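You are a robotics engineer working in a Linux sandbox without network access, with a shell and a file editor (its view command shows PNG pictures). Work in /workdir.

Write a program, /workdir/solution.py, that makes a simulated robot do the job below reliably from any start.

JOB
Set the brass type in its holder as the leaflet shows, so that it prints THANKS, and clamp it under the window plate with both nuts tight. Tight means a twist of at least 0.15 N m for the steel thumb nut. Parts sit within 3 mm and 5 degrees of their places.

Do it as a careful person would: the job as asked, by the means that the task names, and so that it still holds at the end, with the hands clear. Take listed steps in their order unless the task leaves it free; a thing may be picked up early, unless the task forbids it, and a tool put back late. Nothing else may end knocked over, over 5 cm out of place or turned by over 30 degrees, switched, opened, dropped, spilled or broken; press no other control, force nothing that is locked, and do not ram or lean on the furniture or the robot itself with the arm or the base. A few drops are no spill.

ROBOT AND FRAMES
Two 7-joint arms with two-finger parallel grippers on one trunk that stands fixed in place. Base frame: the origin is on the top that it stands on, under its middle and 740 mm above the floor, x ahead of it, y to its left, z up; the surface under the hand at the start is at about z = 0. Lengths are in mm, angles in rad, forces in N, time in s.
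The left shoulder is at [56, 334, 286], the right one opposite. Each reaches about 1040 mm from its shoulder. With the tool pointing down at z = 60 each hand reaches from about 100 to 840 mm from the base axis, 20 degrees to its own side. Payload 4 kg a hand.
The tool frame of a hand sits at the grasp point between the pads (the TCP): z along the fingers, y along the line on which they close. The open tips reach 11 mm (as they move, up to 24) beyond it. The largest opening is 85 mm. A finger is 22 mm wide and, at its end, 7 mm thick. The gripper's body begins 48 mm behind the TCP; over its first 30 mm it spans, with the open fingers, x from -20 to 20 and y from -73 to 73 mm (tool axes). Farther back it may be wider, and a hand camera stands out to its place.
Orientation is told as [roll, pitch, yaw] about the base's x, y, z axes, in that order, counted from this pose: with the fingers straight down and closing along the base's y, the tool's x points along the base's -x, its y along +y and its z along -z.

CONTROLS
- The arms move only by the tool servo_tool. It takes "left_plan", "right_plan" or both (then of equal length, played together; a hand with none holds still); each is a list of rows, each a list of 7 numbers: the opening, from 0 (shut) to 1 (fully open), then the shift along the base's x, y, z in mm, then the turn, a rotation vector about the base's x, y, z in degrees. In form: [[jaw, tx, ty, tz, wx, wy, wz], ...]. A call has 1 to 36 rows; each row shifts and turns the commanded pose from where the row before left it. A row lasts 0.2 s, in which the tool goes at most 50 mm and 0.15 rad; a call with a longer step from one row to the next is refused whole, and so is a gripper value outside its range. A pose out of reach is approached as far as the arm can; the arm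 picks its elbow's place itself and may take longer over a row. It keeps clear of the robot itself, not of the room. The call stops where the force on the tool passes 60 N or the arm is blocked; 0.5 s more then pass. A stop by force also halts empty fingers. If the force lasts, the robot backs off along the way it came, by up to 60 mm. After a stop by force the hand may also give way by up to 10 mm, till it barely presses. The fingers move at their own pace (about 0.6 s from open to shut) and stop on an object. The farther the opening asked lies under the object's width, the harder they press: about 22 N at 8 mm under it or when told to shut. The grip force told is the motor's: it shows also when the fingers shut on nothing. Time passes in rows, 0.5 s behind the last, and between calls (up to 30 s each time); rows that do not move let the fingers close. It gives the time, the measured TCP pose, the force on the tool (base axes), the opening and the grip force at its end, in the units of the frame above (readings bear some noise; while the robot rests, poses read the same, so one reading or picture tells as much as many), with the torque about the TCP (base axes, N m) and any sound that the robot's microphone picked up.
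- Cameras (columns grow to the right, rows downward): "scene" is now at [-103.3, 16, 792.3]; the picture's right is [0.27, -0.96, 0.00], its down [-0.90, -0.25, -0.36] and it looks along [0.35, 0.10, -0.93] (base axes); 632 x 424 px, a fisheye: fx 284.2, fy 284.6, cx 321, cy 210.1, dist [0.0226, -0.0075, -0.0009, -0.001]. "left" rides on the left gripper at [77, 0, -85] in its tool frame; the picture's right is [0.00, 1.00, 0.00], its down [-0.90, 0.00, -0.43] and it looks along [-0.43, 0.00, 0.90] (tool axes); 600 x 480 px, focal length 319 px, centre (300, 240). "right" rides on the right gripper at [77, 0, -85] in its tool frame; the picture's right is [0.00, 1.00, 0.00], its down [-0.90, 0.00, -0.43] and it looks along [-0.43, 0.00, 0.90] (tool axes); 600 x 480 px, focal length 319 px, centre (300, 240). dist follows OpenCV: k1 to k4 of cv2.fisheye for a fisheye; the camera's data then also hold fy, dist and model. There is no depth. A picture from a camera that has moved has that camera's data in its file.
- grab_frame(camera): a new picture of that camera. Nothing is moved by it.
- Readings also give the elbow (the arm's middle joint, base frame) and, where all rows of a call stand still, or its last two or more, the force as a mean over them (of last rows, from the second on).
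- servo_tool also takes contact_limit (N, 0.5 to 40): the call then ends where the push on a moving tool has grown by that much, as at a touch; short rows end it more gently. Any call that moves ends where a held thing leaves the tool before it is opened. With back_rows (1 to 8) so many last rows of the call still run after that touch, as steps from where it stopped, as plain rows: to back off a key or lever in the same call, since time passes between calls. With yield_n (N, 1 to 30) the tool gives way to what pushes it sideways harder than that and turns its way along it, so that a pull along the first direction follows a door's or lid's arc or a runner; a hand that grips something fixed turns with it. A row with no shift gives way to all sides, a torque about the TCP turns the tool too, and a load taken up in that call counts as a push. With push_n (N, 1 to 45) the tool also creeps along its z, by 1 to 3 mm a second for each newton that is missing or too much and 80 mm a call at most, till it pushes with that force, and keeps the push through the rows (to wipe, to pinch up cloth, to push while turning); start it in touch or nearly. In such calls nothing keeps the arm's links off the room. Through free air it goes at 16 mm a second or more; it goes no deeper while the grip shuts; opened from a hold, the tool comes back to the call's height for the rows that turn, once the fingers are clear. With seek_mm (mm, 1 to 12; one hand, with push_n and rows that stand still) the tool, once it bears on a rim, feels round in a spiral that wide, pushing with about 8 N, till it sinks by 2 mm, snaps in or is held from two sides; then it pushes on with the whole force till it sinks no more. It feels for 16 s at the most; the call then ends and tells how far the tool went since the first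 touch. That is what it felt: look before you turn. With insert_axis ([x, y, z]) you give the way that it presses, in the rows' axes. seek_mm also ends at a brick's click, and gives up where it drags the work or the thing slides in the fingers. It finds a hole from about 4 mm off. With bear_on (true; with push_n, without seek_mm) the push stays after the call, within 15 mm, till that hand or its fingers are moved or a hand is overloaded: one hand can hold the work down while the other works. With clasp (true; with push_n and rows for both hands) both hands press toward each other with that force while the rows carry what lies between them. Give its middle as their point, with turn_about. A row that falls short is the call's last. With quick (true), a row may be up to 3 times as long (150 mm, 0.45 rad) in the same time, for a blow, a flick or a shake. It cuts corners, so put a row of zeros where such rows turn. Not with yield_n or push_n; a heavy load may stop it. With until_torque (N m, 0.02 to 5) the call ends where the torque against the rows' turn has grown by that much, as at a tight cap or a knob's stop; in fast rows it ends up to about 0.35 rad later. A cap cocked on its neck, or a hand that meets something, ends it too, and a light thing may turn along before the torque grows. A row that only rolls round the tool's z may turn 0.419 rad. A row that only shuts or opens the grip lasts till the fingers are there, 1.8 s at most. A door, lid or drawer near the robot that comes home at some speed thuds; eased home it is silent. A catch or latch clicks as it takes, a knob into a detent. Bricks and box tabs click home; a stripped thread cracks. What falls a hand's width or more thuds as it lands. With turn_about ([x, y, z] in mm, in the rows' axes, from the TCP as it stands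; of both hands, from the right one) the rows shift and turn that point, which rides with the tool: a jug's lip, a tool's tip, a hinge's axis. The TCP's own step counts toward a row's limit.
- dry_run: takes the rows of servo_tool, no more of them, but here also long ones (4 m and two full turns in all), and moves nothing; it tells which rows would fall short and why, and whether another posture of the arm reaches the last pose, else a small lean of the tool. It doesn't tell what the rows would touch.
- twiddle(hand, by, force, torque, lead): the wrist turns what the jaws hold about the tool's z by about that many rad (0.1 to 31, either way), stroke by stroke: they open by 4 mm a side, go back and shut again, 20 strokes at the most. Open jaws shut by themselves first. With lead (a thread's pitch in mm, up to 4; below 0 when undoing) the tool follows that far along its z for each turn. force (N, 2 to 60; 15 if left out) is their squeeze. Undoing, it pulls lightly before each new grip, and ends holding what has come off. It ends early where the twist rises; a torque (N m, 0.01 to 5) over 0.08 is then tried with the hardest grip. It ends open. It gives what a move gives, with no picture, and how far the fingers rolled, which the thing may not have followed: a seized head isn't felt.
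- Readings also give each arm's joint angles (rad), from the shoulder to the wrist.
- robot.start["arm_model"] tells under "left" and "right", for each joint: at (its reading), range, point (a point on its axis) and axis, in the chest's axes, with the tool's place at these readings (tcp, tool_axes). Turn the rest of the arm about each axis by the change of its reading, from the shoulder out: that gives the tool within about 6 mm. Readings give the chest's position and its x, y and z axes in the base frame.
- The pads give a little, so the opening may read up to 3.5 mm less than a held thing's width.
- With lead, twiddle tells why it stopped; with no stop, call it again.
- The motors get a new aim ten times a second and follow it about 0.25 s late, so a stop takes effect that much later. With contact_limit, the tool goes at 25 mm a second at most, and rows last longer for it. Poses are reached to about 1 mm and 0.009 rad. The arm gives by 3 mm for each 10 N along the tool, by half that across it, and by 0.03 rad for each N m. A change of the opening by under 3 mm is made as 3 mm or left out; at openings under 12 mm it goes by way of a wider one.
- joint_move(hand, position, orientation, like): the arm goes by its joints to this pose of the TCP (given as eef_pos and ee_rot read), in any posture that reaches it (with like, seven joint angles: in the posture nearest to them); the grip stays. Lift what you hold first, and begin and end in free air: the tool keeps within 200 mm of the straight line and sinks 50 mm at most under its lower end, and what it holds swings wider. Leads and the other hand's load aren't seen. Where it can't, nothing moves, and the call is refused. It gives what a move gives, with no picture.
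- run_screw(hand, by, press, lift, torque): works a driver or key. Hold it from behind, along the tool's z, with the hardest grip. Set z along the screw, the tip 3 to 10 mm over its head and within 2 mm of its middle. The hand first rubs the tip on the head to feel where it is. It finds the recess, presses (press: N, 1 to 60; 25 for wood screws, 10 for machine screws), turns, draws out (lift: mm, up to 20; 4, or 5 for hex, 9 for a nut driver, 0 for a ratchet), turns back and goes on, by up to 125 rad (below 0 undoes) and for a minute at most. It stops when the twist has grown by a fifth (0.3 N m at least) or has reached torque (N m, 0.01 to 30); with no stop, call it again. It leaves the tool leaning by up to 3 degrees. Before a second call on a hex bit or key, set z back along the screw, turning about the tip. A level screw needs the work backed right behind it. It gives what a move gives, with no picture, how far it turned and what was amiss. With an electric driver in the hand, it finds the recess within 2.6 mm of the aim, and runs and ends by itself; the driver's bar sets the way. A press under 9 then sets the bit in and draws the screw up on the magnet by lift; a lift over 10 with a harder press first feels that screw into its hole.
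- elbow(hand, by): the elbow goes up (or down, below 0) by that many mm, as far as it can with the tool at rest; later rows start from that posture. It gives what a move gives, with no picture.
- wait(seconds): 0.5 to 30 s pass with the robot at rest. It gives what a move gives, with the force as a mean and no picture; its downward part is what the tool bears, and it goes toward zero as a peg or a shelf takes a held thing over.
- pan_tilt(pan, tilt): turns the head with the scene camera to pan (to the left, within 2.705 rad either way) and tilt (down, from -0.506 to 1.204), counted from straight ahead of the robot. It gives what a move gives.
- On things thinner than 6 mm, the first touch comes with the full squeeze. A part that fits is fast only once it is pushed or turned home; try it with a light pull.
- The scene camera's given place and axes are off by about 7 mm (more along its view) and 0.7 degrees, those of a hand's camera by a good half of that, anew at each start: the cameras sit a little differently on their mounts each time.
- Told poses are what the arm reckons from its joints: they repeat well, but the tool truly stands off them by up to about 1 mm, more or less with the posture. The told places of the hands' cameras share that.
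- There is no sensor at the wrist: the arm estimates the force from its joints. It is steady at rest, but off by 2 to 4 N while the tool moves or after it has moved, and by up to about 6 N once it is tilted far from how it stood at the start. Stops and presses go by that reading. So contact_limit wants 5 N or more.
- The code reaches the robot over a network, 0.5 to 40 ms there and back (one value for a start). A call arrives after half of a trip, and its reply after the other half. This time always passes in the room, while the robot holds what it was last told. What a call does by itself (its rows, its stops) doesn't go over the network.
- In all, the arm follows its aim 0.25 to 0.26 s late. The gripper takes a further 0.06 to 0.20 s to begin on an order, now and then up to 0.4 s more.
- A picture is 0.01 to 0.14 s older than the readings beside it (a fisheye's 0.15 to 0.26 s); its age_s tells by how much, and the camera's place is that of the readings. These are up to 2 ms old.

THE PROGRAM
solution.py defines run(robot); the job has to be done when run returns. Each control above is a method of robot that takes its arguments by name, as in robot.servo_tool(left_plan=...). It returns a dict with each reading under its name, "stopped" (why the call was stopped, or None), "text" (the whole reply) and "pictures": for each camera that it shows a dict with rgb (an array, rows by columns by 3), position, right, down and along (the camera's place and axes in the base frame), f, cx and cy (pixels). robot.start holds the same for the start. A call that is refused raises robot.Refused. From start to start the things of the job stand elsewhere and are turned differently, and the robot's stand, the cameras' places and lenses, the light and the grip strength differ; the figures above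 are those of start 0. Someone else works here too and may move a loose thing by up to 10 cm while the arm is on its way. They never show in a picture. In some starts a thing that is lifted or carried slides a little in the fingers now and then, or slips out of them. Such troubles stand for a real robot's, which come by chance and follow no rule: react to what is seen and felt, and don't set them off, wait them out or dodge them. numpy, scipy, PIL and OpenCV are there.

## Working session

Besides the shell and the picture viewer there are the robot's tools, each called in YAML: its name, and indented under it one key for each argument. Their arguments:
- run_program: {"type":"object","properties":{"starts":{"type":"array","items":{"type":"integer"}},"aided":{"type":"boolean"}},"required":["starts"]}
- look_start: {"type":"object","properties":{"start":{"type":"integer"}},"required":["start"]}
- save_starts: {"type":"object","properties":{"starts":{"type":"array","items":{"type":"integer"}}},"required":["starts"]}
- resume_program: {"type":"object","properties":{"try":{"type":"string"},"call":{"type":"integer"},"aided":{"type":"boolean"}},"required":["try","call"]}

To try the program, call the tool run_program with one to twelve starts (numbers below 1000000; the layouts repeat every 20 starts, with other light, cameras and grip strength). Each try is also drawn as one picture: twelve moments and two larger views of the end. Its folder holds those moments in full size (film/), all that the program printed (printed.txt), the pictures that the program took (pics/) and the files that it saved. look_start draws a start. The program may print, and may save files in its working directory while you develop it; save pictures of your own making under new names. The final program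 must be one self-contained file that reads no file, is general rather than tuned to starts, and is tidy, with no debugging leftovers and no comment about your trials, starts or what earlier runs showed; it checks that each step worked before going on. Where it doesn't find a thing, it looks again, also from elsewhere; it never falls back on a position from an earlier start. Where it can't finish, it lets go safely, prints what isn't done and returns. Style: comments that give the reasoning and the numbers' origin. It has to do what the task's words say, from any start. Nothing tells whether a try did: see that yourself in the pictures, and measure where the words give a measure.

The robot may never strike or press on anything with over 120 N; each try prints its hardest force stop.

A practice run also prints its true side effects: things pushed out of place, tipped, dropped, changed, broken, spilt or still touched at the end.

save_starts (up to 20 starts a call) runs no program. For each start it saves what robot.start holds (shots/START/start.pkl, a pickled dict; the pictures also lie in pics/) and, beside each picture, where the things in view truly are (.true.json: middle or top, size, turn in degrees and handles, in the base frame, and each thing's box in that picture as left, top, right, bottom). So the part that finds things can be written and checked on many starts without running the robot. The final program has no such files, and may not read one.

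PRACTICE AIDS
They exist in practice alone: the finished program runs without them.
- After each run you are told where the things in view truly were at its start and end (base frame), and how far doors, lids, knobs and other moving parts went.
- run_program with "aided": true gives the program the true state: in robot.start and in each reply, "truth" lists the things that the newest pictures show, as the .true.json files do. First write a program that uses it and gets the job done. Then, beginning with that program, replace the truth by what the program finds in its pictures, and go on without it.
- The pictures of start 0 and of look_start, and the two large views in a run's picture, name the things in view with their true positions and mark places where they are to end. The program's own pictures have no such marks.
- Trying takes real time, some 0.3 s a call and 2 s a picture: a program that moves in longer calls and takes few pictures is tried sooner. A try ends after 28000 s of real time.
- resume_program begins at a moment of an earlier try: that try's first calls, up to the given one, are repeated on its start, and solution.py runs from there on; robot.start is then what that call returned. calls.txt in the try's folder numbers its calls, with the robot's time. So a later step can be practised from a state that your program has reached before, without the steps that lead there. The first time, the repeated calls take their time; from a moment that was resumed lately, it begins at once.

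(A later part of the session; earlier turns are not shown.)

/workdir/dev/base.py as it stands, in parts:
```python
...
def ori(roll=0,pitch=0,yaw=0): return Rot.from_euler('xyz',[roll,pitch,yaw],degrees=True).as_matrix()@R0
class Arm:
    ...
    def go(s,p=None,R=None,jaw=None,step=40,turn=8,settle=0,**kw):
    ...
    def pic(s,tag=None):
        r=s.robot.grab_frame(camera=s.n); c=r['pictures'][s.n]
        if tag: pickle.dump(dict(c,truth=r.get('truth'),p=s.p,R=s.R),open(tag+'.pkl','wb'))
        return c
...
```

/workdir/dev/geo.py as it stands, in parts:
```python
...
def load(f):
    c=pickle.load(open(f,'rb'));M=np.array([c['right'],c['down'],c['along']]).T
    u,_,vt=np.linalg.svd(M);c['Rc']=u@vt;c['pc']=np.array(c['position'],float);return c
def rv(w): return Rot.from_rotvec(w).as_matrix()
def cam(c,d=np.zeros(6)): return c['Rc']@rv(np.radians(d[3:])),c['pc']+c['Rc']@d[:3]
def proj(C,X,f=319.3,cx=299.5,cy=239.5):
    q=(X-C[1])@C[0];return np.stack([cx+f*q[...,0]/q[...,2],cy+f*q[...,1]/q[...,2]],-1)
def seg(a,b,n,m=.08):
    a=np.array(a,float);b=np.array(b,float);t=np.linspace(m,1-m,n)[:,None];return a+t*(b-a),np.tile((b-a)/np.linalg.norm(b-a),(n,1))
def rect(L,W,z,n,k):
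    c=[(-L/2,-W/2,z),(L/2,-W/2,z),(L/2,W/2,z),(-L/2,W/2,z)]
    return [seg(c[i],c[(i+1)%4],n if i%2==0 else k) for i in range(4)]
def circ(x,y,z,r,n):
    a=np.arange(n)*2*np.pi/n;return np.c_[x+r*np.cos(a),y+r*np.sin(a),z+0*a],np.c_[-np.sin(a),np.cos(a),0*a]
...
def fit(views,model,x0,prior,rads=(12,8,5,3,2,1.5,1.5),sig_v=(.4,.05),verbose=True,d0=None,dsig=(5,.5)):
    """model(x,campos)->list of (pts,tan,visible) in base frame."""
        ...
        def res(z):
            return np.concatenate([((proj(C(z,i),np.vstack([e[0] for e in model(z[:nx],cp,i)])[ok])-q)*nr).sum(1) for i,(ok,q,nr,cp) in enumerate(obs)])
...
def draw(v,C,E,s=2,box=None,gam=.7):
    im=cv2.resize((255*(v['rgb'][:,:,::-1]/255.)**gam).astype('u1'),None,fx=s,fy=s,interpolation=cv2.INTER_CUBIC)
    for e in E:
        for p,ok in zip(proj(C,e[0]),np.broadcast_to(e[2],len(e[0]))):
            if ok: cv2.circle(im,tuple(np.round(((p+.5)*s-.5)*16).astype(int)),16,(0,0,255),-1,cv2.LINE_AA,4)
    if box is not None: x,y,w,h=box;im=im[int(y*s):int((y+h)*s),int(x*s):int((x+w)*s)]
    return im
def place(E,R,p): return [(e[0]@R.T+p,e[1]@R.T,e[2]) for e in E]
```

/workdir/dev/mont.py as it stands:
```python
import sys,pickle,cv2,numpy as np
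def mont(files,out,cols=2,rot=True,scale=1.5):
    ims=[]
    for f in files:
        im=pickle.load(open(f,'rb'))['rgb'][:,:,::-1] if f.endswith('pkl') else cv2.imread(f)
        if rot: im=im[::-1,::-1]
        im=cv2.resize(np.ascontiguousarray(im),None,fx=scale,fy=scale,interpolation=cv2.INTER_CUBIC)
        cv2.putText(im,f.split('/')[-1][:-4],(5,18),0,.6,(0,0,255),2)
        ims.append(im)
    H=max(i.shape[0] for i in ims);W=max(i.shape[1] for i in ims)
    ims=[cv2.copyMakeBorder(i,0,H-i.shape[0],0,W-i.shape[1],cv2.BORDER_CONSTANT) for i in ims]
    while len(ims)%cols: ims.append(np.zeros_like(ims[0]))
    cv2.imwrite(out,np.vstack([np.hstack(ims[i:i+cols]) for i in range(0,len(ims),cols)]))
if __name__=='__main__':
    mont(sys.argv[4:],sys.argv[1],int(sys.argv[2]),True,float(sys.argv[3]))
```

View /workdir/w/a.png

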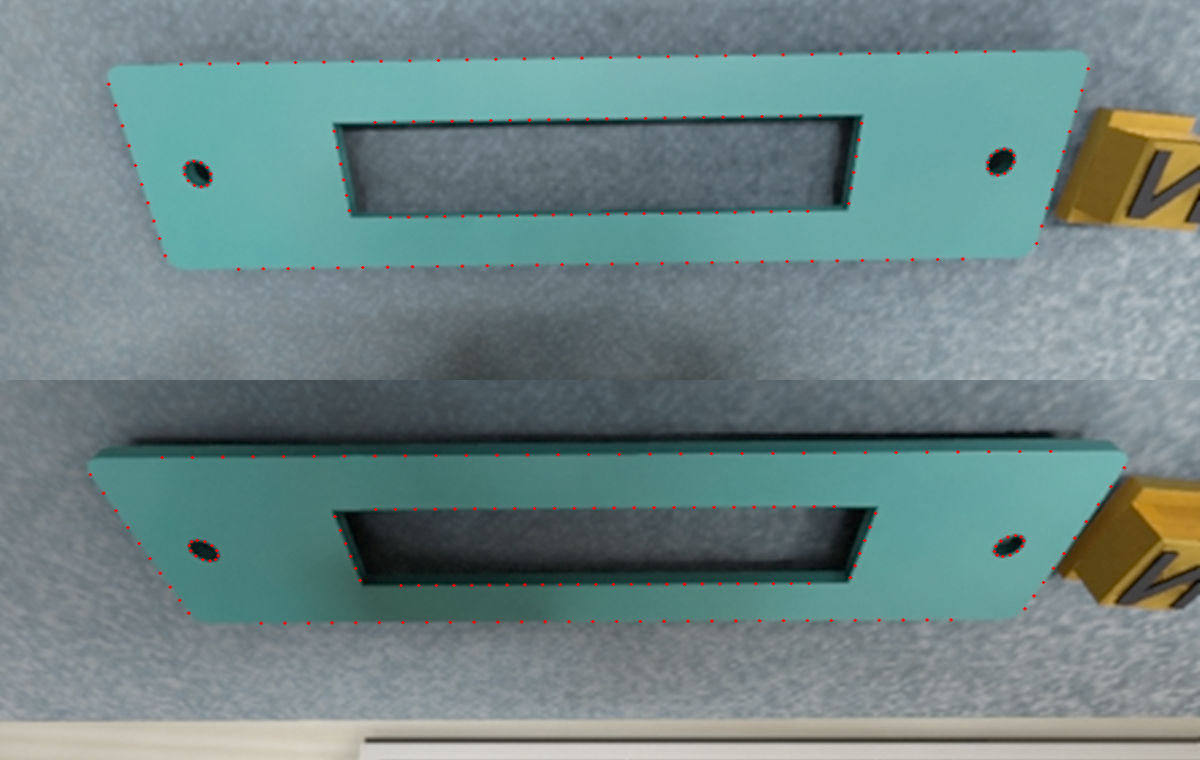

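```bash
cd /workdir; cat > dev/m2.py <<'EOF'
import sys;sys.path.insert(0,'dev')
from geo import *
V=[load(f'runs/003_start0/H{i}.pkl') for i in range(13)]
def holder(x,cp,i):
    R=rv([0,0,np.radians(x[3])]);p=x[:3];L,W,l,w,dep,th,hx,hr,sh,tr=x[4:14];c=R.T@(cp-p)
    E=[(*e,True) for e in rect(L,W,0,30,10)+rect(l,w,0,24,6)]
    vis=[c[1]>-w/2+30,c[0]<l/2-30,c[1]<w/2-30,c[0]>-l/2+30]
    E+=[(*e,v) for e,v in zip(rect(l,w,-dep,14,4),vis)]
    vis=[c[1]<-W/2-30,c[0]>L/2+30,c[1]>W/2+30,c[0]<-L/2-30]
    E+=[(*e,v) for e,v in zip(rect(L,W,-th,14,4),vis)]
    for s in (-1,1):
        d=c[:2]-[s*101,0];d/=np.linalg.norm(d);n=np.array([-d[1],d[0]])
        for k in (-1,1): E.append((*seg([s*hx+k*hr*n[0],k*hr*n[1],1],[s*hx+k*hr*n[0],k*hr*n[1],sh-3],5),True))
        P,T=circ(s*hx,0,sh,tr,12);E.append((P,T,True))
    return place(E,R,p)
x,d,dv=fit(V,holder,[242,14,22,-90,236,46,128,31,5,14,101,3,18,2.2],[3,3,3,1,.1,1,3,2,3,3,2,1,1,1],d0=np.load('w/d3.npy'),dsig=(.3,.05),rads=(6,5,3,2,1.5,1.5))
print(dv)
cv2.imwrite('w/a.png',np.vstack([draw(V[i],cam(V[i],d+dv[i]),holder(x,V[i]['pc'],i),3,b) for i,b in ((2,(30,110,550,150)),(12,(30,130,550,170)))]))
EOF
python3 dev/m2.py
```

```text
n 2103 mad 0.15944470689833687 x [240.79  13.88  24.73 -89.65 236.    46.45 127.72  31.24   6.34  14.21 101.13   2.98  15.51   1.91] 
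 sd [0.13 0.13 0.29 0.05 0.1  0.04 0.1  0.04 0.13 0.31 0.08 0.04 0.11 0.03 0.15 0.18 0.24 0.04 0.04 0.05] 
 cam [ 0.17  0.88  5.98 -0.34  0.02  0.18]
[[-0.06 -0.11  0.   -0.    0.   -0.  ]
 [ 0.11  0.17  0.04 -0.01  0.01 -0.02]
 [-0.2  -0.24 -0.02 -0.   -0.01  0.01]
 [-0.01 -0.01 -0.06  0.    0.   -0.01]
 [-0.03 -0.02  0.03 -0.   -0.   -0.  ]
 [-0.21  0.12  0.07  0.   -0.01 -0.  ]
 [ 0.06 -0.08 -0.01  0.01  0.   -0.01]
 [ 0.08  0.12 -0.03 -0.01  0.    0.01]
 [-0.01  0.01  0.11  0.   -0.    0.  ]
 [ 0.21 -0.06  0.16 -0.    0.01  0.  ]
 [-0.02 -0.06 -0.06  0.01 -0.    0.  ]
 [-0.06  0.01 -0.25 -0.   -0.   -0.01]
 [-0.01 -0.05 -0.2   0.   -0.    0.02]]
```

View /workdir/w/a.png

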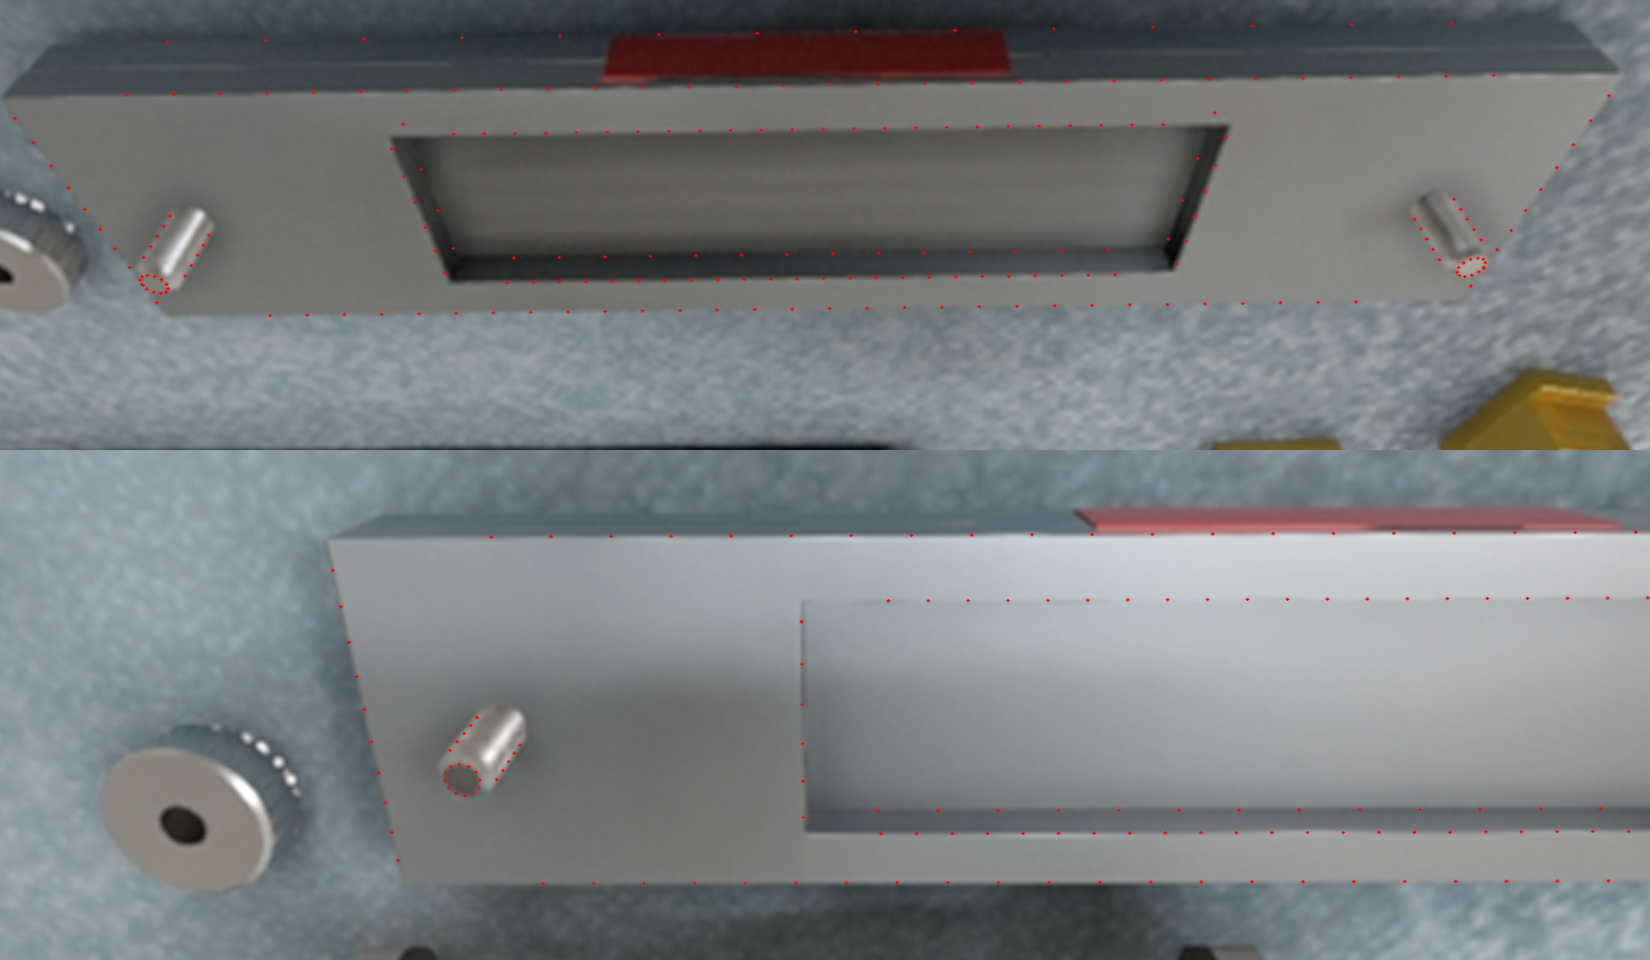

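```bash
cd /workdir; cat > dev/m3.py <<'EOF'
import sys,glob;sys.path.insert(0,'dev')
from geo import *
D=np.array([0.2,0.9,6.0,-.34,.02,.18])
for f in sorted(glob.glob('runs/003_start0/*.pkl'))[::5]:
    c=load(f);print(f[-8:],c['p'],c['pc']-c['p']-c['R']@[77,0,-85])
def typ(x,cp,i):
    R=rv([0,0,np.radians(x[3])]);p=x[:3];w,F,B,fh,bh=x[4:9];c=R.T@(cp-p);E=[]
    # silhouette edges only
    for sx in (-1,1):
        side=sx*c[0]>w/2
        E.append((*seg([sx*w/2,-B/2,bh],[sx*w/2,B/2,bh],8,.15),not side))
        E.append((*seg([sx*w/2,-F/2,0],[sx*w/2,F/2,0],8,.15),side))
        for sy in (-1,1):
            fr=sy*c[1]>B/2
            E.append((*seg([sx*w/2,sy*B/2,fh+6],[sx*w/2,sy*B/2,bh],5,.15),fr!=side))
            E.append((*seg([sx*w/2,sy*F/2,0],[sx*w/2,sy*F/2,fh],2,.3),(sy*c[1]>F/2)!=side and (fr or abs(c[1])<40)))
            E.append((*seg([sx*w/2,sy*B/2,fh],[sx*w/2,sy*F/2,fh],2,.3),fr or (side and abs(c[1])<30)))
    for sy in (-1,1):
        fr=sy*c[1]>B/2
        E.append((*seg([-w/2,sy*B/2,bh],[w/2,sy*B/2,bh],8,.15),sy*c[1]<-30))
        E.append((*seg([-w/2,sy*F/2,fh],[w/2,sy*F/2,fh],8,.15),sy*c[1]>-5))
        E.append((*seg([-w/2,sy*F/2,0],[w/2,sy*F/2,0],8,.15),sy*c[1]>50))
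        E.append((*seg([-w/2,sy*B/2,fh],[w/2,sy*B/2,fh],8,.15),sy*c[1]>50))
    return place(E,R,p)
T=dict(n=(356,66,-95,22),k=(339,127,-178,20),t=(319,180,-102,20),y=(385,200,-89,22),a=(322,279,-46,23),s=(260,343,-144,18),l=(190,204,-85,17))
ims=[];gl=[];res={}
for n,(X,Y,yaw,w) in T.items():
    V=[load(f'runs/003_start0/{n}{i}.pkl') for i in range(3)]
    if n=='a':X,Y,yaw=277,233,-47
    x,d,dv=fit(V,typ,[X-1,Y,8,yaw,w,30,22,6,22],[1,1,.3,1,1,1,1,2,1],d0=D,dsig=(.1,.02),rads=(4,3,2,1.5,1.5),sig_v=(.15,.02),verbose=False);print(n,x)
    res[n]=x
    row=[];g=[]
    for i in range(3):
        C=cam(V[i],d+dv[i]);u=proj(C,x[:3]+[0,0,12]);u=np.clip(u,[60,60],[540,420])
        row.append(draw(V[i],C,typ(x,C[1],i),3,(int(u[0]-55),int(u[1]-55),110,110)))
        gx,gy=np.meshgrid(np.arange(-13,13,.1)+.05,-np.arange(-13,13,.1)-.05);P=np.dstack([gx,gy,0*gx+23])@rv([0,0,np.radians(x[3])]).T+x[:3];uv=proj(C,P).astype('f4')
        g.append(cv2.remap(V[i]['rgb'][:,:,::-1].copy(),uv[...,0],uv[...,1],cv2.INTER_CUBIC))
    ims.append(np.hstack(row));gl.append(np.vstack(g))
cv2.imwrite('w/a.png',np.vstack(ims[:3]));cv2.imwrite('w/b.png',np.hstack(gl))
pickle.dump(res,open('w/types3.pkl','wb'))
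EOF
python3 dev/m3.py
```

```text
0/H0.pkl [275.6  14.9  98.8] [-0.87  0.28 -0.25]
0/H2.pkl [239.3  13.6 105.7] [-0.65  0.41 -0.13]
0/H7.pkl [241.7  75.1 112.4] [-0.92  0.11 -0.48]
0/P2.pkl [349.1 -76.6 108.9] [-0.61  0.36 -0.43]
0/a1.pkl [336.7 251.8  64.8] [-0.53  0.17 -0.4 ]
jaw0.pkl [399.6 471.  119. ] [-0.93 -0.01 -0.58]
w424.pkl [399.7 470.9 119.1] [-0.64  0.13 -0.41]
0/k1.pkl [353.7 100.1  64.7] [-0.62  0.27 -0.56]
0/n0.pkl [401.4  65.7  48. ] [-0.94  0.38 -0.63]
0/s2.pkl [285.7 325.7  74.7] [-0.74  0.24 -0.18]
0/y1.pkl [400.5 172.2  65. ] [-0.86  0.13 -0.66]
n [355.39  65.47   8.01 -95.45  21.33  29.81  21.94   7.36  21.72]
k [ 338.35  127.57    7.87 -177.89   20.3    29.95   21.88    6.3    21.06]
t [ 317.84  180.6     8.06 -102.02   19.42   29.9    21.81    6.74   21.29]
y [384.51 200.17   8.01 -88.59  20.77  29.61  21.89   6.32  21.64]
a [275.59 232.87   8.02 -46.49  23.14  30.51  22.02   5.56  20.2 ]
s [ 258.81  343.44    7.97 -143.97   17.65   29.89   22.08    7.29   21.32]
l [189.88 204.93   7.88 -85.12  15.91  30.37  20.99   6.14  20.37]
```

View /workdir/w/a.png

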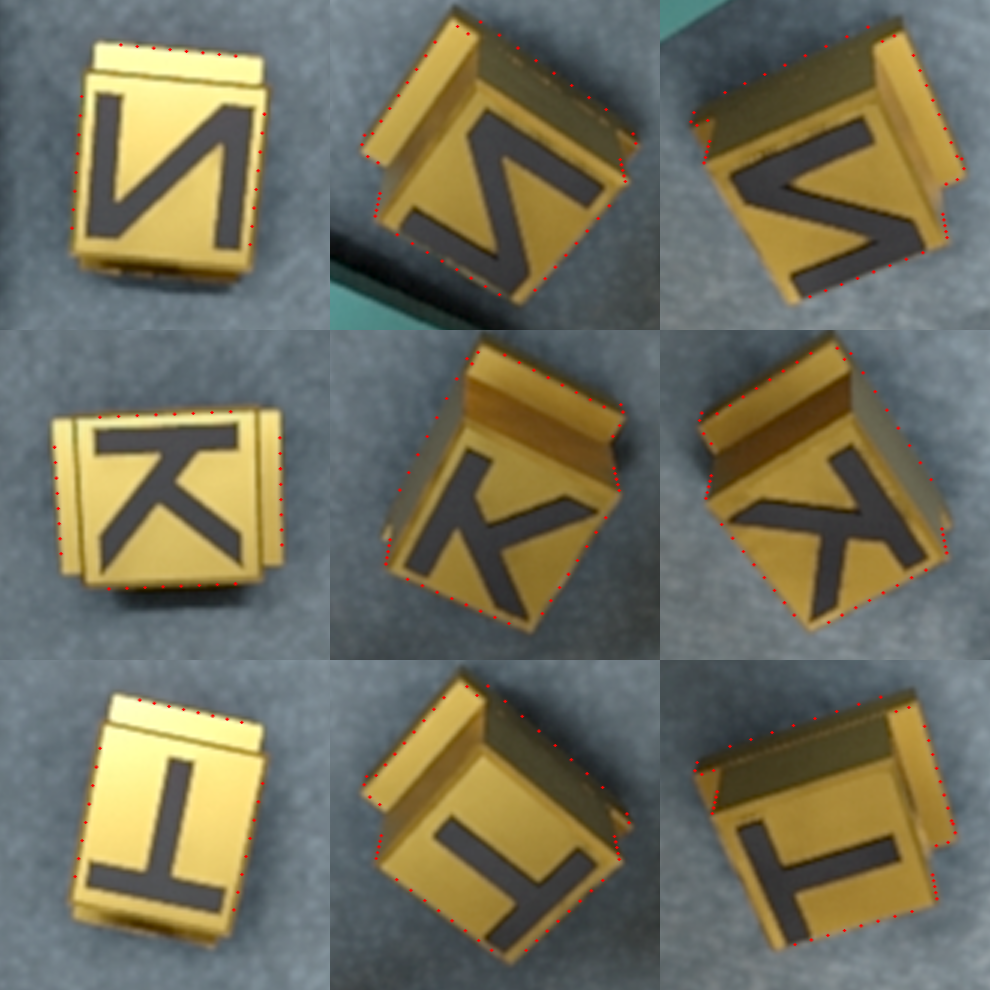

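View /workdir/w/b.png

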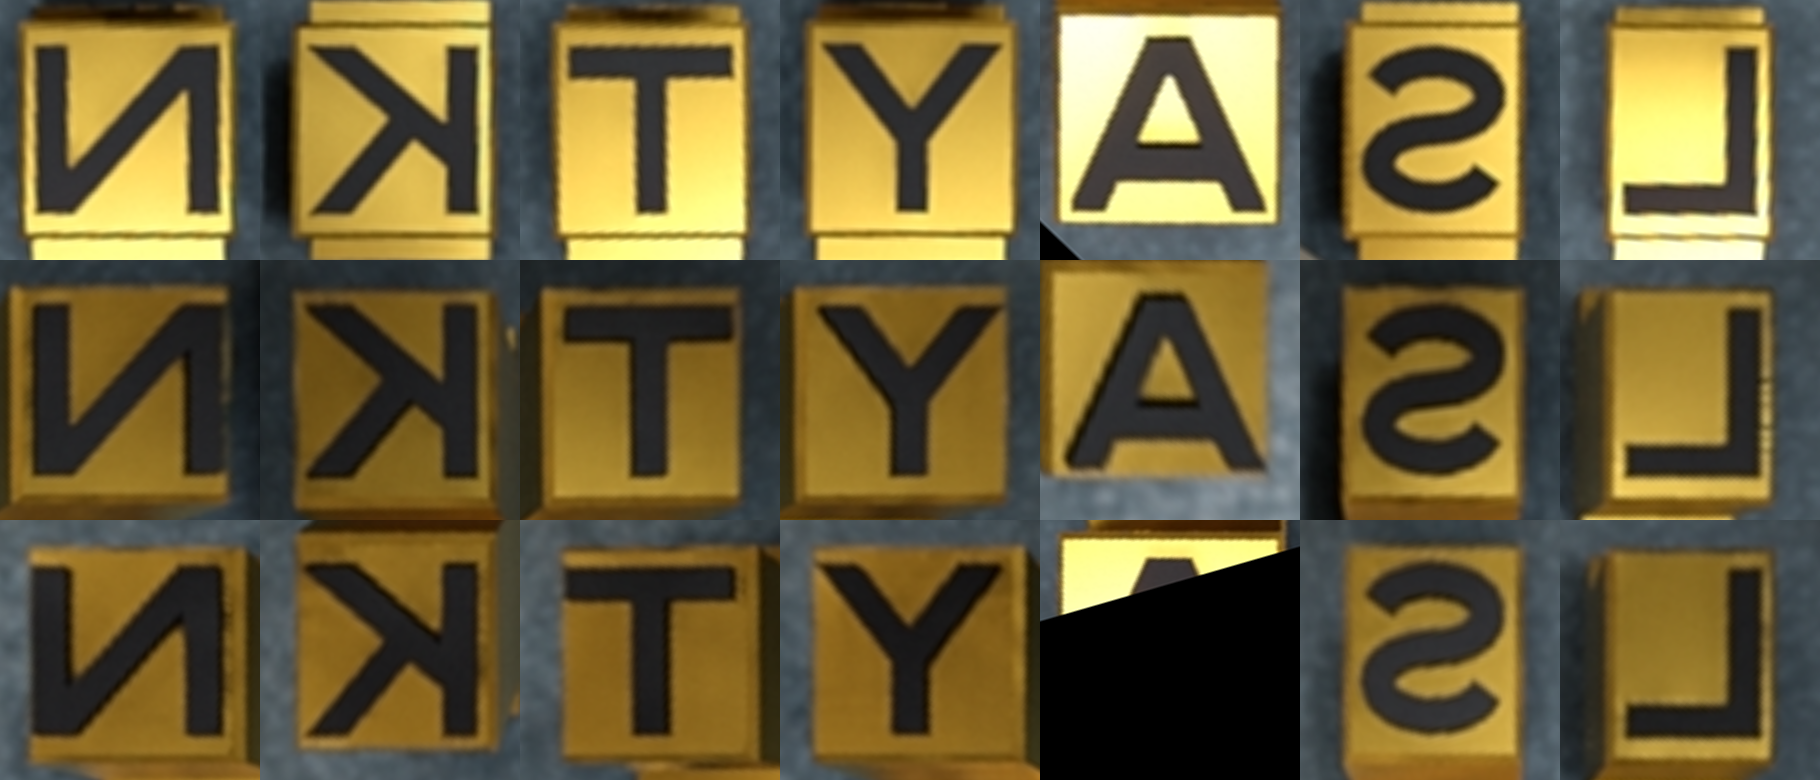

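```bash
cd /workdir; cat dev/base.py > solution.py; cat >> solution.py <<'EOF'
def run(robot):
    L=Arm(robot,'left');Rr=Arm(robot,'right')
    Rr.go([400,-380,300],ori(0,0,0))
    L.go([300,60,300],ori(0,0,90));L.go([300,0,300],ori(0,0,180),settle=2);L.pic('back0')
    print(L.r['text'])
    L.go([250,0,200],ori(0,-30,180),settle=2);L.pic('back1')
    L.go([250,-200,200],ori(0,-30,180),settle=2);L.pic('back2')
    L.go([250,-100,120],ori(0,-30,200),settle=2);L.pic('back3')
    L.go([300,0,150],ori(0,0,90))
    L.go([344,-60,60],ori(0,-45,90),settle=2);L.pic('rail0')
    L.go([344,-60,150],ori(0,0,90))
    L.go([344,-110,150],ori(0,0,0))
    L.go([310,-110,60],ori(0,-50,0),settle=2);L.pic('rail1')
    L.go([300,0,200],ori(0,0,0))
    L.go([300,60,200],ori(0,-60,90),settle=2);L.pic('wall0')
    L.go([300,100,200],ori(0,0,0),jaw=.35,settle=5)
    Rr.go([300,-150,200],ori(0,0,-90));Rr.go([300,-50,200],ori(0,-65,90-360+0) if False else ori(0,0,-180));Rr.go([300,-100,200],ori(0,0,-270));Rr.go([280,-50,220],ori(0,-65,-270),settle=2);Rr.pic('hand0')
    L.go([300,100,200],ori(0,0,90),settle=2);Rr.pic('hand1')
    Rr.go([280,-50,130],ori(0,-65,-270),settle=2);Rr.pic('hand2')
    L.go([300,100,200],ori(0,0,0),settle=2);Rr.pic('hand3')
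    print(L.p,L.r['left_width'])
    Rr.go([300,-150,250],ori(0,0,-270));Rr.go([300,-200,250],ori(0,0,-180));Rr.go([400,-380,300],ori(0,0,-90))
    L.go([250,0,120],ori(0,0,90))
    for X in [(95,-39,33),(76,-246,25),(68,-237,25),(64,-162,25),(95,0,33),(80,0,33),(60,0,33)]:
      for yaw,pitch in [(90,0),(135,0),(180,0),(225,0),(180,-20),(110,-20),(110,-35)]:
        R=ori(0,pitch,yaw);w=np.degrees(Rot.from_matrix(R@L.R.T).as_rotvec())
        d=np.array(X)-L.p
        rows=[[.4,0,d[1],0,*w],[.4,d[0],0,0,0,0,0],[.4,0,0,d[2],0,0,0]]
        print(X,yaw,pitch,robot.dry_run(left_plan=[[float(x) for x in r] for r in rows])['text'])
EOF
```

```text
(no output)
```

run_program:
  starts: [15]
  aided: true

```text
start 15: the program ran to its end; ended at 69 s after 85 calls; force stops 0; side effects: none; picture: runs/005_start15/film.png
truly, at the start (base frame, mm): type holder middle [234.0, -15.0, 24.0], turned -90.0 degrees; brass letter t type middle [424.0, -42.0, 20.0], turned -61.0 degrees; brass letter h type middle [95.0, -24.0, 12.0], turned 164.0 degrees; brass letter a type middle [319.0, 279.0, 20.0], turned -40.0 degrees; brass letter n type middle [294.0, 71.0, 20.0], turned -129.0 degrees; brass letter k type middle [397.0, 39.0, 20.0], turned 86.0 degrees; brass letter s type middle [260.0, 262.0, 20.0], turned -69.0 degrees; window plate middle [344.0, -105.0, 21.0], turned -90.0 degrees; steel thumb nut middle [81.0, -91.0, 5.0], turned 54.0 degrees; steel thumb nut middle [280.0, -202.0, 13.0], turned -70.0 degrees; stamp leaflet middle [571.0, -24.0, 133.0], turned -90.0 degrees; brass letter y type middle [379.0, 170.0, 20.0], turned -89.0 degrees; type project board middle [289.0, -15.0, 9.0], turned -90.0 degrees; floral paper pad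 middle [569.0, 520.0, 14.0], turned -97.0 degrees; script paper pad middle [574.0, 525.0, 5.0], turned -86.0 degrees; brass letter l type middle [184.0, 176.0, 20.0], turned -86.0 degrees
truly, at the end (base frame, mm): type holder middle [234.0, -15.0, 24.0], turned -90.0 degrees; brass letter h type middle [95.0, -24.0, 12.0], turned 164.0 degrees; brass letter a type middle [319.0, 279.0, 20.0], turned -40.0 degrees; brass letter n type middle [294.0, 71.0, 20.0], turned -129.0 degrees; brass letter s type middle [260.0, 262.0, 20.0], turned -69.0 degrees; window plate middle [344.0, -105.0, 21.0], turned -90.0 degrees; steel thumb nut middle [81.0, -91.0, 5.0], turned 54.0 degrees; steel thumb nut middle [280.0, -202.0, 13.0], turned -70.0 degrees; type project board middle [289.0, -15.0, 9.0], turned -90.0 degrees; brass letter l type middle [184.0, 176.0, 20.0], turned -86.0 degrees; brass letter y type middle [379.0, 170.0, 20.0], turned -89.0 degrees; stamp leaflet middle [571.0, -24.0, 133.0], turned -90.0 degrees; lace bobbin middle [594.0, -575.0, 45.0], turned 90.0 degrees
e axes)
(64, -162, 25) 110 -35 left hand would fall short: row 1, 2, 3 (row 1: the arm would meet the other arm; short by 26.0 mm and 0.105 rad; no clear posture reaches the last pose from here; it does with the tool turned by [-0.227, 0.087, 0.105] rad about the base axes)
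(95, 0, 33) 90 0 every row is in reach
(95, 0, 33) 135 0 every row is in reach
(95, 0, 33) 180 0 every row is in reach
(95, 0, 33) 225 0 every row is in reach
(95, 0, 33) 180 -20 every row is in reach
(95, 0, 33) 110 -20 every row is in reach
(95, 0, 33) 110 -35 every row is in reach
(80, 0, 33) 90 0 left hand would fall short: row 3 (row 3: the arm would meet the robot's body; short by 31.0 mm and 0.0 rad; no clear posture reaches the last pose from here)
(80, 0, 33) 135 0 every row is in reach
(80, 0, 33) 180 0 every row is in reach
(80, 0, 33) 225 0 every row is in reach
(80, 0, 33) 180 -20 every row is in reach
(80, 0, 33) 110 -20 left hand would fall short: row 3 (row 3: the arm would meet the robot's body; short by 31.0 mm and 0.0 rad; no clear posture reaches the last pose from here)
(80, 0, 33) 110 -35 left hand would fall short: row 3 (row 3: the arm would meet the robot's body; short by 33.0 mm and 0.0 rad; no clear posture reaches the last pose from here)
(60, 0, 33) 90 0 left hand would fall short: row 3 (row 3: the arm would meet the robot's body; short by 86.0 mm and 0.0 rad; no clear posture reaches the last pose from here)
(60, 0, 33) 135 0 left hand would fall short: row 3 (row 3: the arm would meet the robot's body; short by 48.0 mm and 0.0 rad; no clear posture reaches the last pose from here)
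(60, 0, 33) 180 0 left hand would fall short: row 3 (row 3: the arm would meet the robot's body; short by 41.0 mm and 0.0 rad; no clear posture reaches the last pose from here)
(60, 0, 33) 225 0 left hand would fall short: row 3 (row 3: the arm would meet the robot's body; short by 46.0 mm and 0.0 rad; no clear posture reaches the last pose from here)
(60, 0, 33) 180 -20 left hand would fall short: row 3 (row 3: the arm would meet the robot's body; short by 38.0 mm and 0.0 rad; no clear posture reaches the last pose from here)
(60, 0, 33) 110 -20 left hand would fall short: row 3 (row 3: the arm would meet the robot's body; short by 75.0 mm and 0.0 rad; no clear posture reaches the last pose from here)
(60, 0, 33) 110 -35 left hand would fall short: row 3 (row 3: the arm would meet the robot's body; short by 75.0 mm and 0.0 rad; no clear posture reaches the last pose from here)
```

```bash
cd /workdir; d=runs/005_start15; grep -v "^left_\|^right_" $d/printed.txt | cut -c1-230 | head -40; python3 dev/mont.py w/a.png 4 0.8 $d/{back0,back1,back2,back3,rail0,rail1,wall0,hand0,hand1,hand2,hand3}.pkl
```

```text
clock: 8.5
left joints allow a turn about the tool's z of: [5.061, -2.094]
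chest position: [0.0, 0.0, 285.9]
chest axes: [[1.0, 0.0, 0.0], [0.0, 1.0, 0.0], [0.0, 0.0, 1.0]]
head pan, tilt: [-0.138, 1.183]
[300.5 100.4 199.6] 29.7
(95, -39, 33) 90 0 every row is in reach
(95, -39, 33) 135 0 every row is in reach
(95, -39, 33) 180 0 every row is in reach
(95, -39, 33) 225 0 every row is in reach
(95, -39, 33) 180 -20 every row is in reach
(95, -39, 33) 110 -20 every row is in reach
(95, -39, 33) 110 -35 every row is in reach
(76, -246, 25) 90 0 left hand would fall short: row 2, 3 (row 2: the arm would meet the other arm; short by 91.0 mm and 0.0 rad; no clear posture reaches the last pose from here; it does with the tool turned by [-0.524, 0.0, 0.0] 
(76, -246, 25) 135 0 left hand would fall short: row 2, 3 (row 2: the arm would meet the robot's body; short by 72.0 mm and 0.0 rad; no clear posture reaches the last pose from here; it does with the tool turned by [-0.262, 0.0, 0
(76, -246, 25) 180 0 left hand would fall short: row 2, 3 (row 2: the arm would meet the other arm; short by 52.0 mm and 0.0 rad; no clear posture reaches the last pose from here; it does with the tool turned by [-0.524, 0.0, 0.0]
(76, -246, 25) 225 0 left hand would fall short: row 2, 3 (row 2: the arm would meet the other arm; short by 62.0 mm and 0.0 rad; no clear posture reaches the last pose from here; it does with the tool turned by [-0.192, -0.192, 0
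(76, -246, 25) 180 -20 left hand would fall short: row 1, 2, 3 (row 1: the arm would meet the other arm; short by 19.0 mm and 0.122 rad; no clear posture reaches the last pose from here; it does with the tool turned by [-0.489, 0.
(76, -246, 25) 110 -20 left hand would fall short: row 1, 2, 3 (row 1: the arm would meet the other arm; short by 23.0 mm and 0.052 rad; no clear posture reaches the last pose from here; it does with the tool turned by [-0.471, 0.
(76, -246, 25) 110 -35 left hand would fall short: row 1, 2, 3 (row 1: the arm would meet the other arm; short by 76.0 mm and 0.227 rad; no clear posture reaches the last pose from here)
(68, -237, 25) 90 0 left hand would fall short: row 2, 3 (row 2: the arm would meet the other arm; short by 96.0 mm and 0.0 rad; no clear posture reaches the last pose from here; it does with the tool turned by [-0.524, 0.0, 0.0] 
(68, -237, 25) 135 0 left hand would fall short: row 2, 3 (row 2: the arm would meet the robot's body; short by 71.0 mm and 0.0 rad; no clear posture reaches the last pose from here; it does with the tool turned by [-0.262, 0.0, 0
(68, -237, 25) 180 0 left hand would fall short: row 2, 3 (row 2: the arm would meet the robot's body; short by 54.0 mm and 0.0 rad; no clear posture reaches the last pose from here; it does with the tool turned by [-0.367, -0.367
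(68, -237, 25) 225 0 left hand would fall short: row 2, 3 (row 2: the arm would meet the other arm; short by 62.0 mm and 0.0 rad; no clear posture reaches the last pose from here; it does with the tool turned by [-0.192, -0.192, 0
(68, -237, 25) 180 -20 left hand would fall short: row 1, 2, 3 (row 1: the arm would meet the other arm; short by 11.0 mm and 0.07 rad; no clear posture reaches the last pose from here; it does with the tool turned by [-0.244, 0.0
(68, -237, 25) 110 -20 left hand would fall short: row 1, 2, 3 (row 1: the arm would meet the other arm; short by 19.0 mm and 0.035 rad; no clear posture reaches the last pose from here; it does with the tool turned by [-0.471, 0.
(68, -237, 25) 110 -35 left hand would fall short: row 1, 2, 3 (row 1: the arm would meet the other arm; short by 69.0 mm and 0.209 rad; no clear posture reaches the last pose from here)
(64, -162, 25) 90 0 every row is in reach
(64, -162, 25) 135 0 every row is in reach
(64, -162, 25) 180 0 every row is in reach
(64, -162, 25) 225 0 every row is in reach
(64, -162, 25) 180 -20 every row is in reach
(64, -162, 25) 110 -20 left hand would fall short: row 2, 3 (row 2: the arm would meet the other arm; short by 42.0 mm and 0.0 rad; no clear posture reaches the last pose from here; it does with the tool turned by [-0.122, -0.227,
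(64, -162, 25) 110 -35 left hand would fall short: row 1, 2, 3 (row 1: the arm would meet the other arm; short by 26.0 mm and 0.105 rad; no clear posture reaches the last pose from here; it does with the tool turned by [-0.227, 0.
(95, 0, 33) 90 0 every row is in reach
(95, 0, 33) 135 0 every row is in reach
(95, 0, 33) 180 0 every row is in reach
(95, 0, 33) 225 0 every row is in reach
(95, 0, 33) 180 -20 every row is in reach
(95, 0, 33) 110 -20 every row is in reach
```

View /workdir/w/a.png

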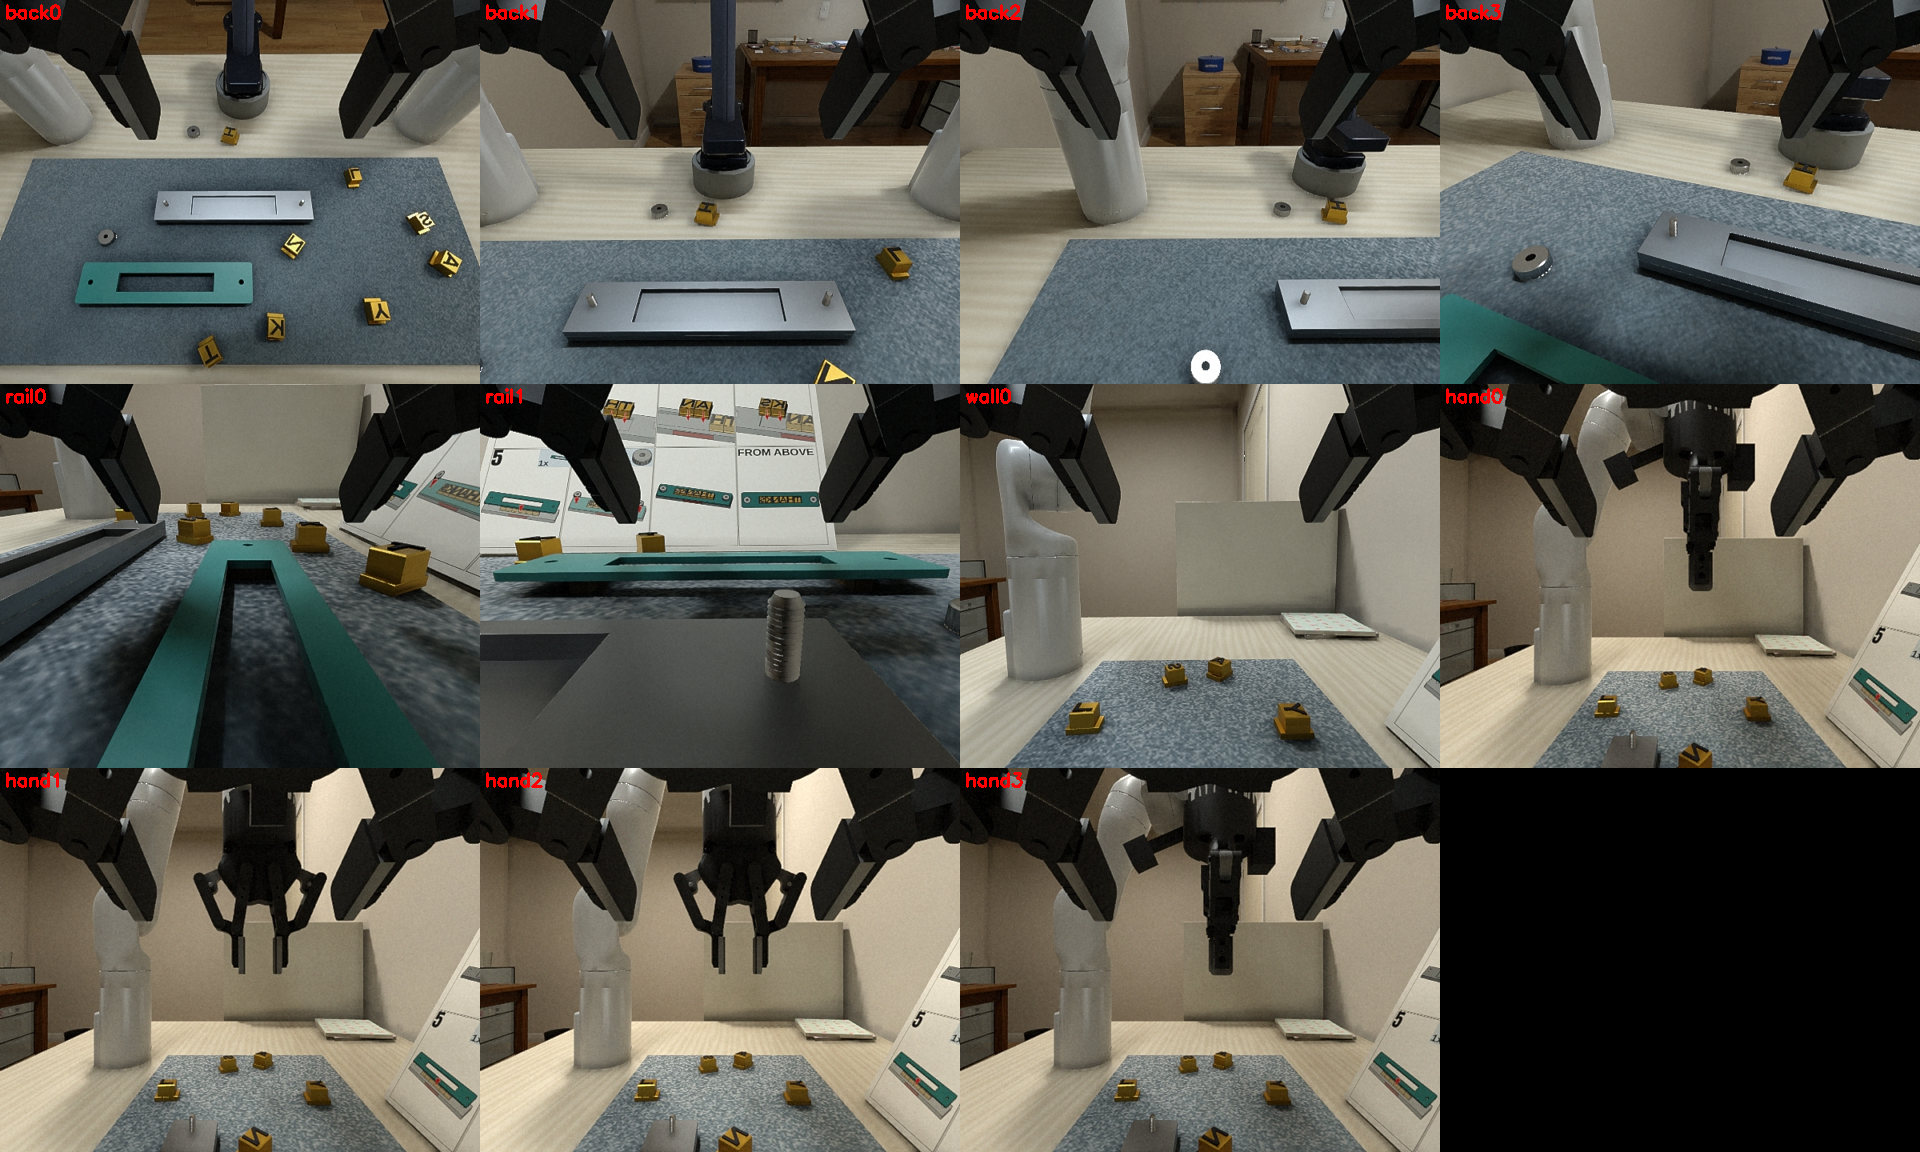

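```bash
cd /workdir; cat > dev/m4.py <<'EOF'
import sys,glob;sys.path.insert(0,'dev')
from geo import *
out=[]
for t in ('hand2','hand3'):
    c=load(f'runs/005_start15/{t}.pkl');s=3
    gx,gz=np.meshgrid(np.arange(-110,110,1/s),-np.arange(-150,40,1/s));P=np.dstack([300.5+gx-.75,100.4+0*gx,199.6+gz]);uv=proj(cam(c),P).astype('f4')
    im=cv2.remap(c['rgb'][:,:,::-1].copy(),uv[...,0],uv[...,1],cv2.INTER_CUBIC);im=(255*(im/255.)**.55).astype('u1')
    for x in range(-100,110,20): cv2.line(im,((x+110)*s,0),((x+110)*s,1000),(0,0,255),1);cv2.putText(im,str(x),((x+110)*s,12),0,.4,(0,255,255))
    for z in range(-20,150,20): cv2.line(im,(0,(150-z)*s),(1000,(150-z)*s),(0,0,255),1);cv2.putText(im,str(z),(0,(150-z)*s),0,.4,(0,255,255))
    out.append(im)
cv2.imwrite('w/a.png',np.hstack(out))
ims=[load(f'runs/003_start0/jaw{w}.pkl')['rgb'][250:,100:500,::-1] for w in (853,512,344,252,212,0)]
cv2.imwrite('w/b.png',np.vstack([np.hstack(ims[:3]),np.hstack(ims[3:])]))
EOF
python3 dev/m4.py
```

```text
(no output)
```

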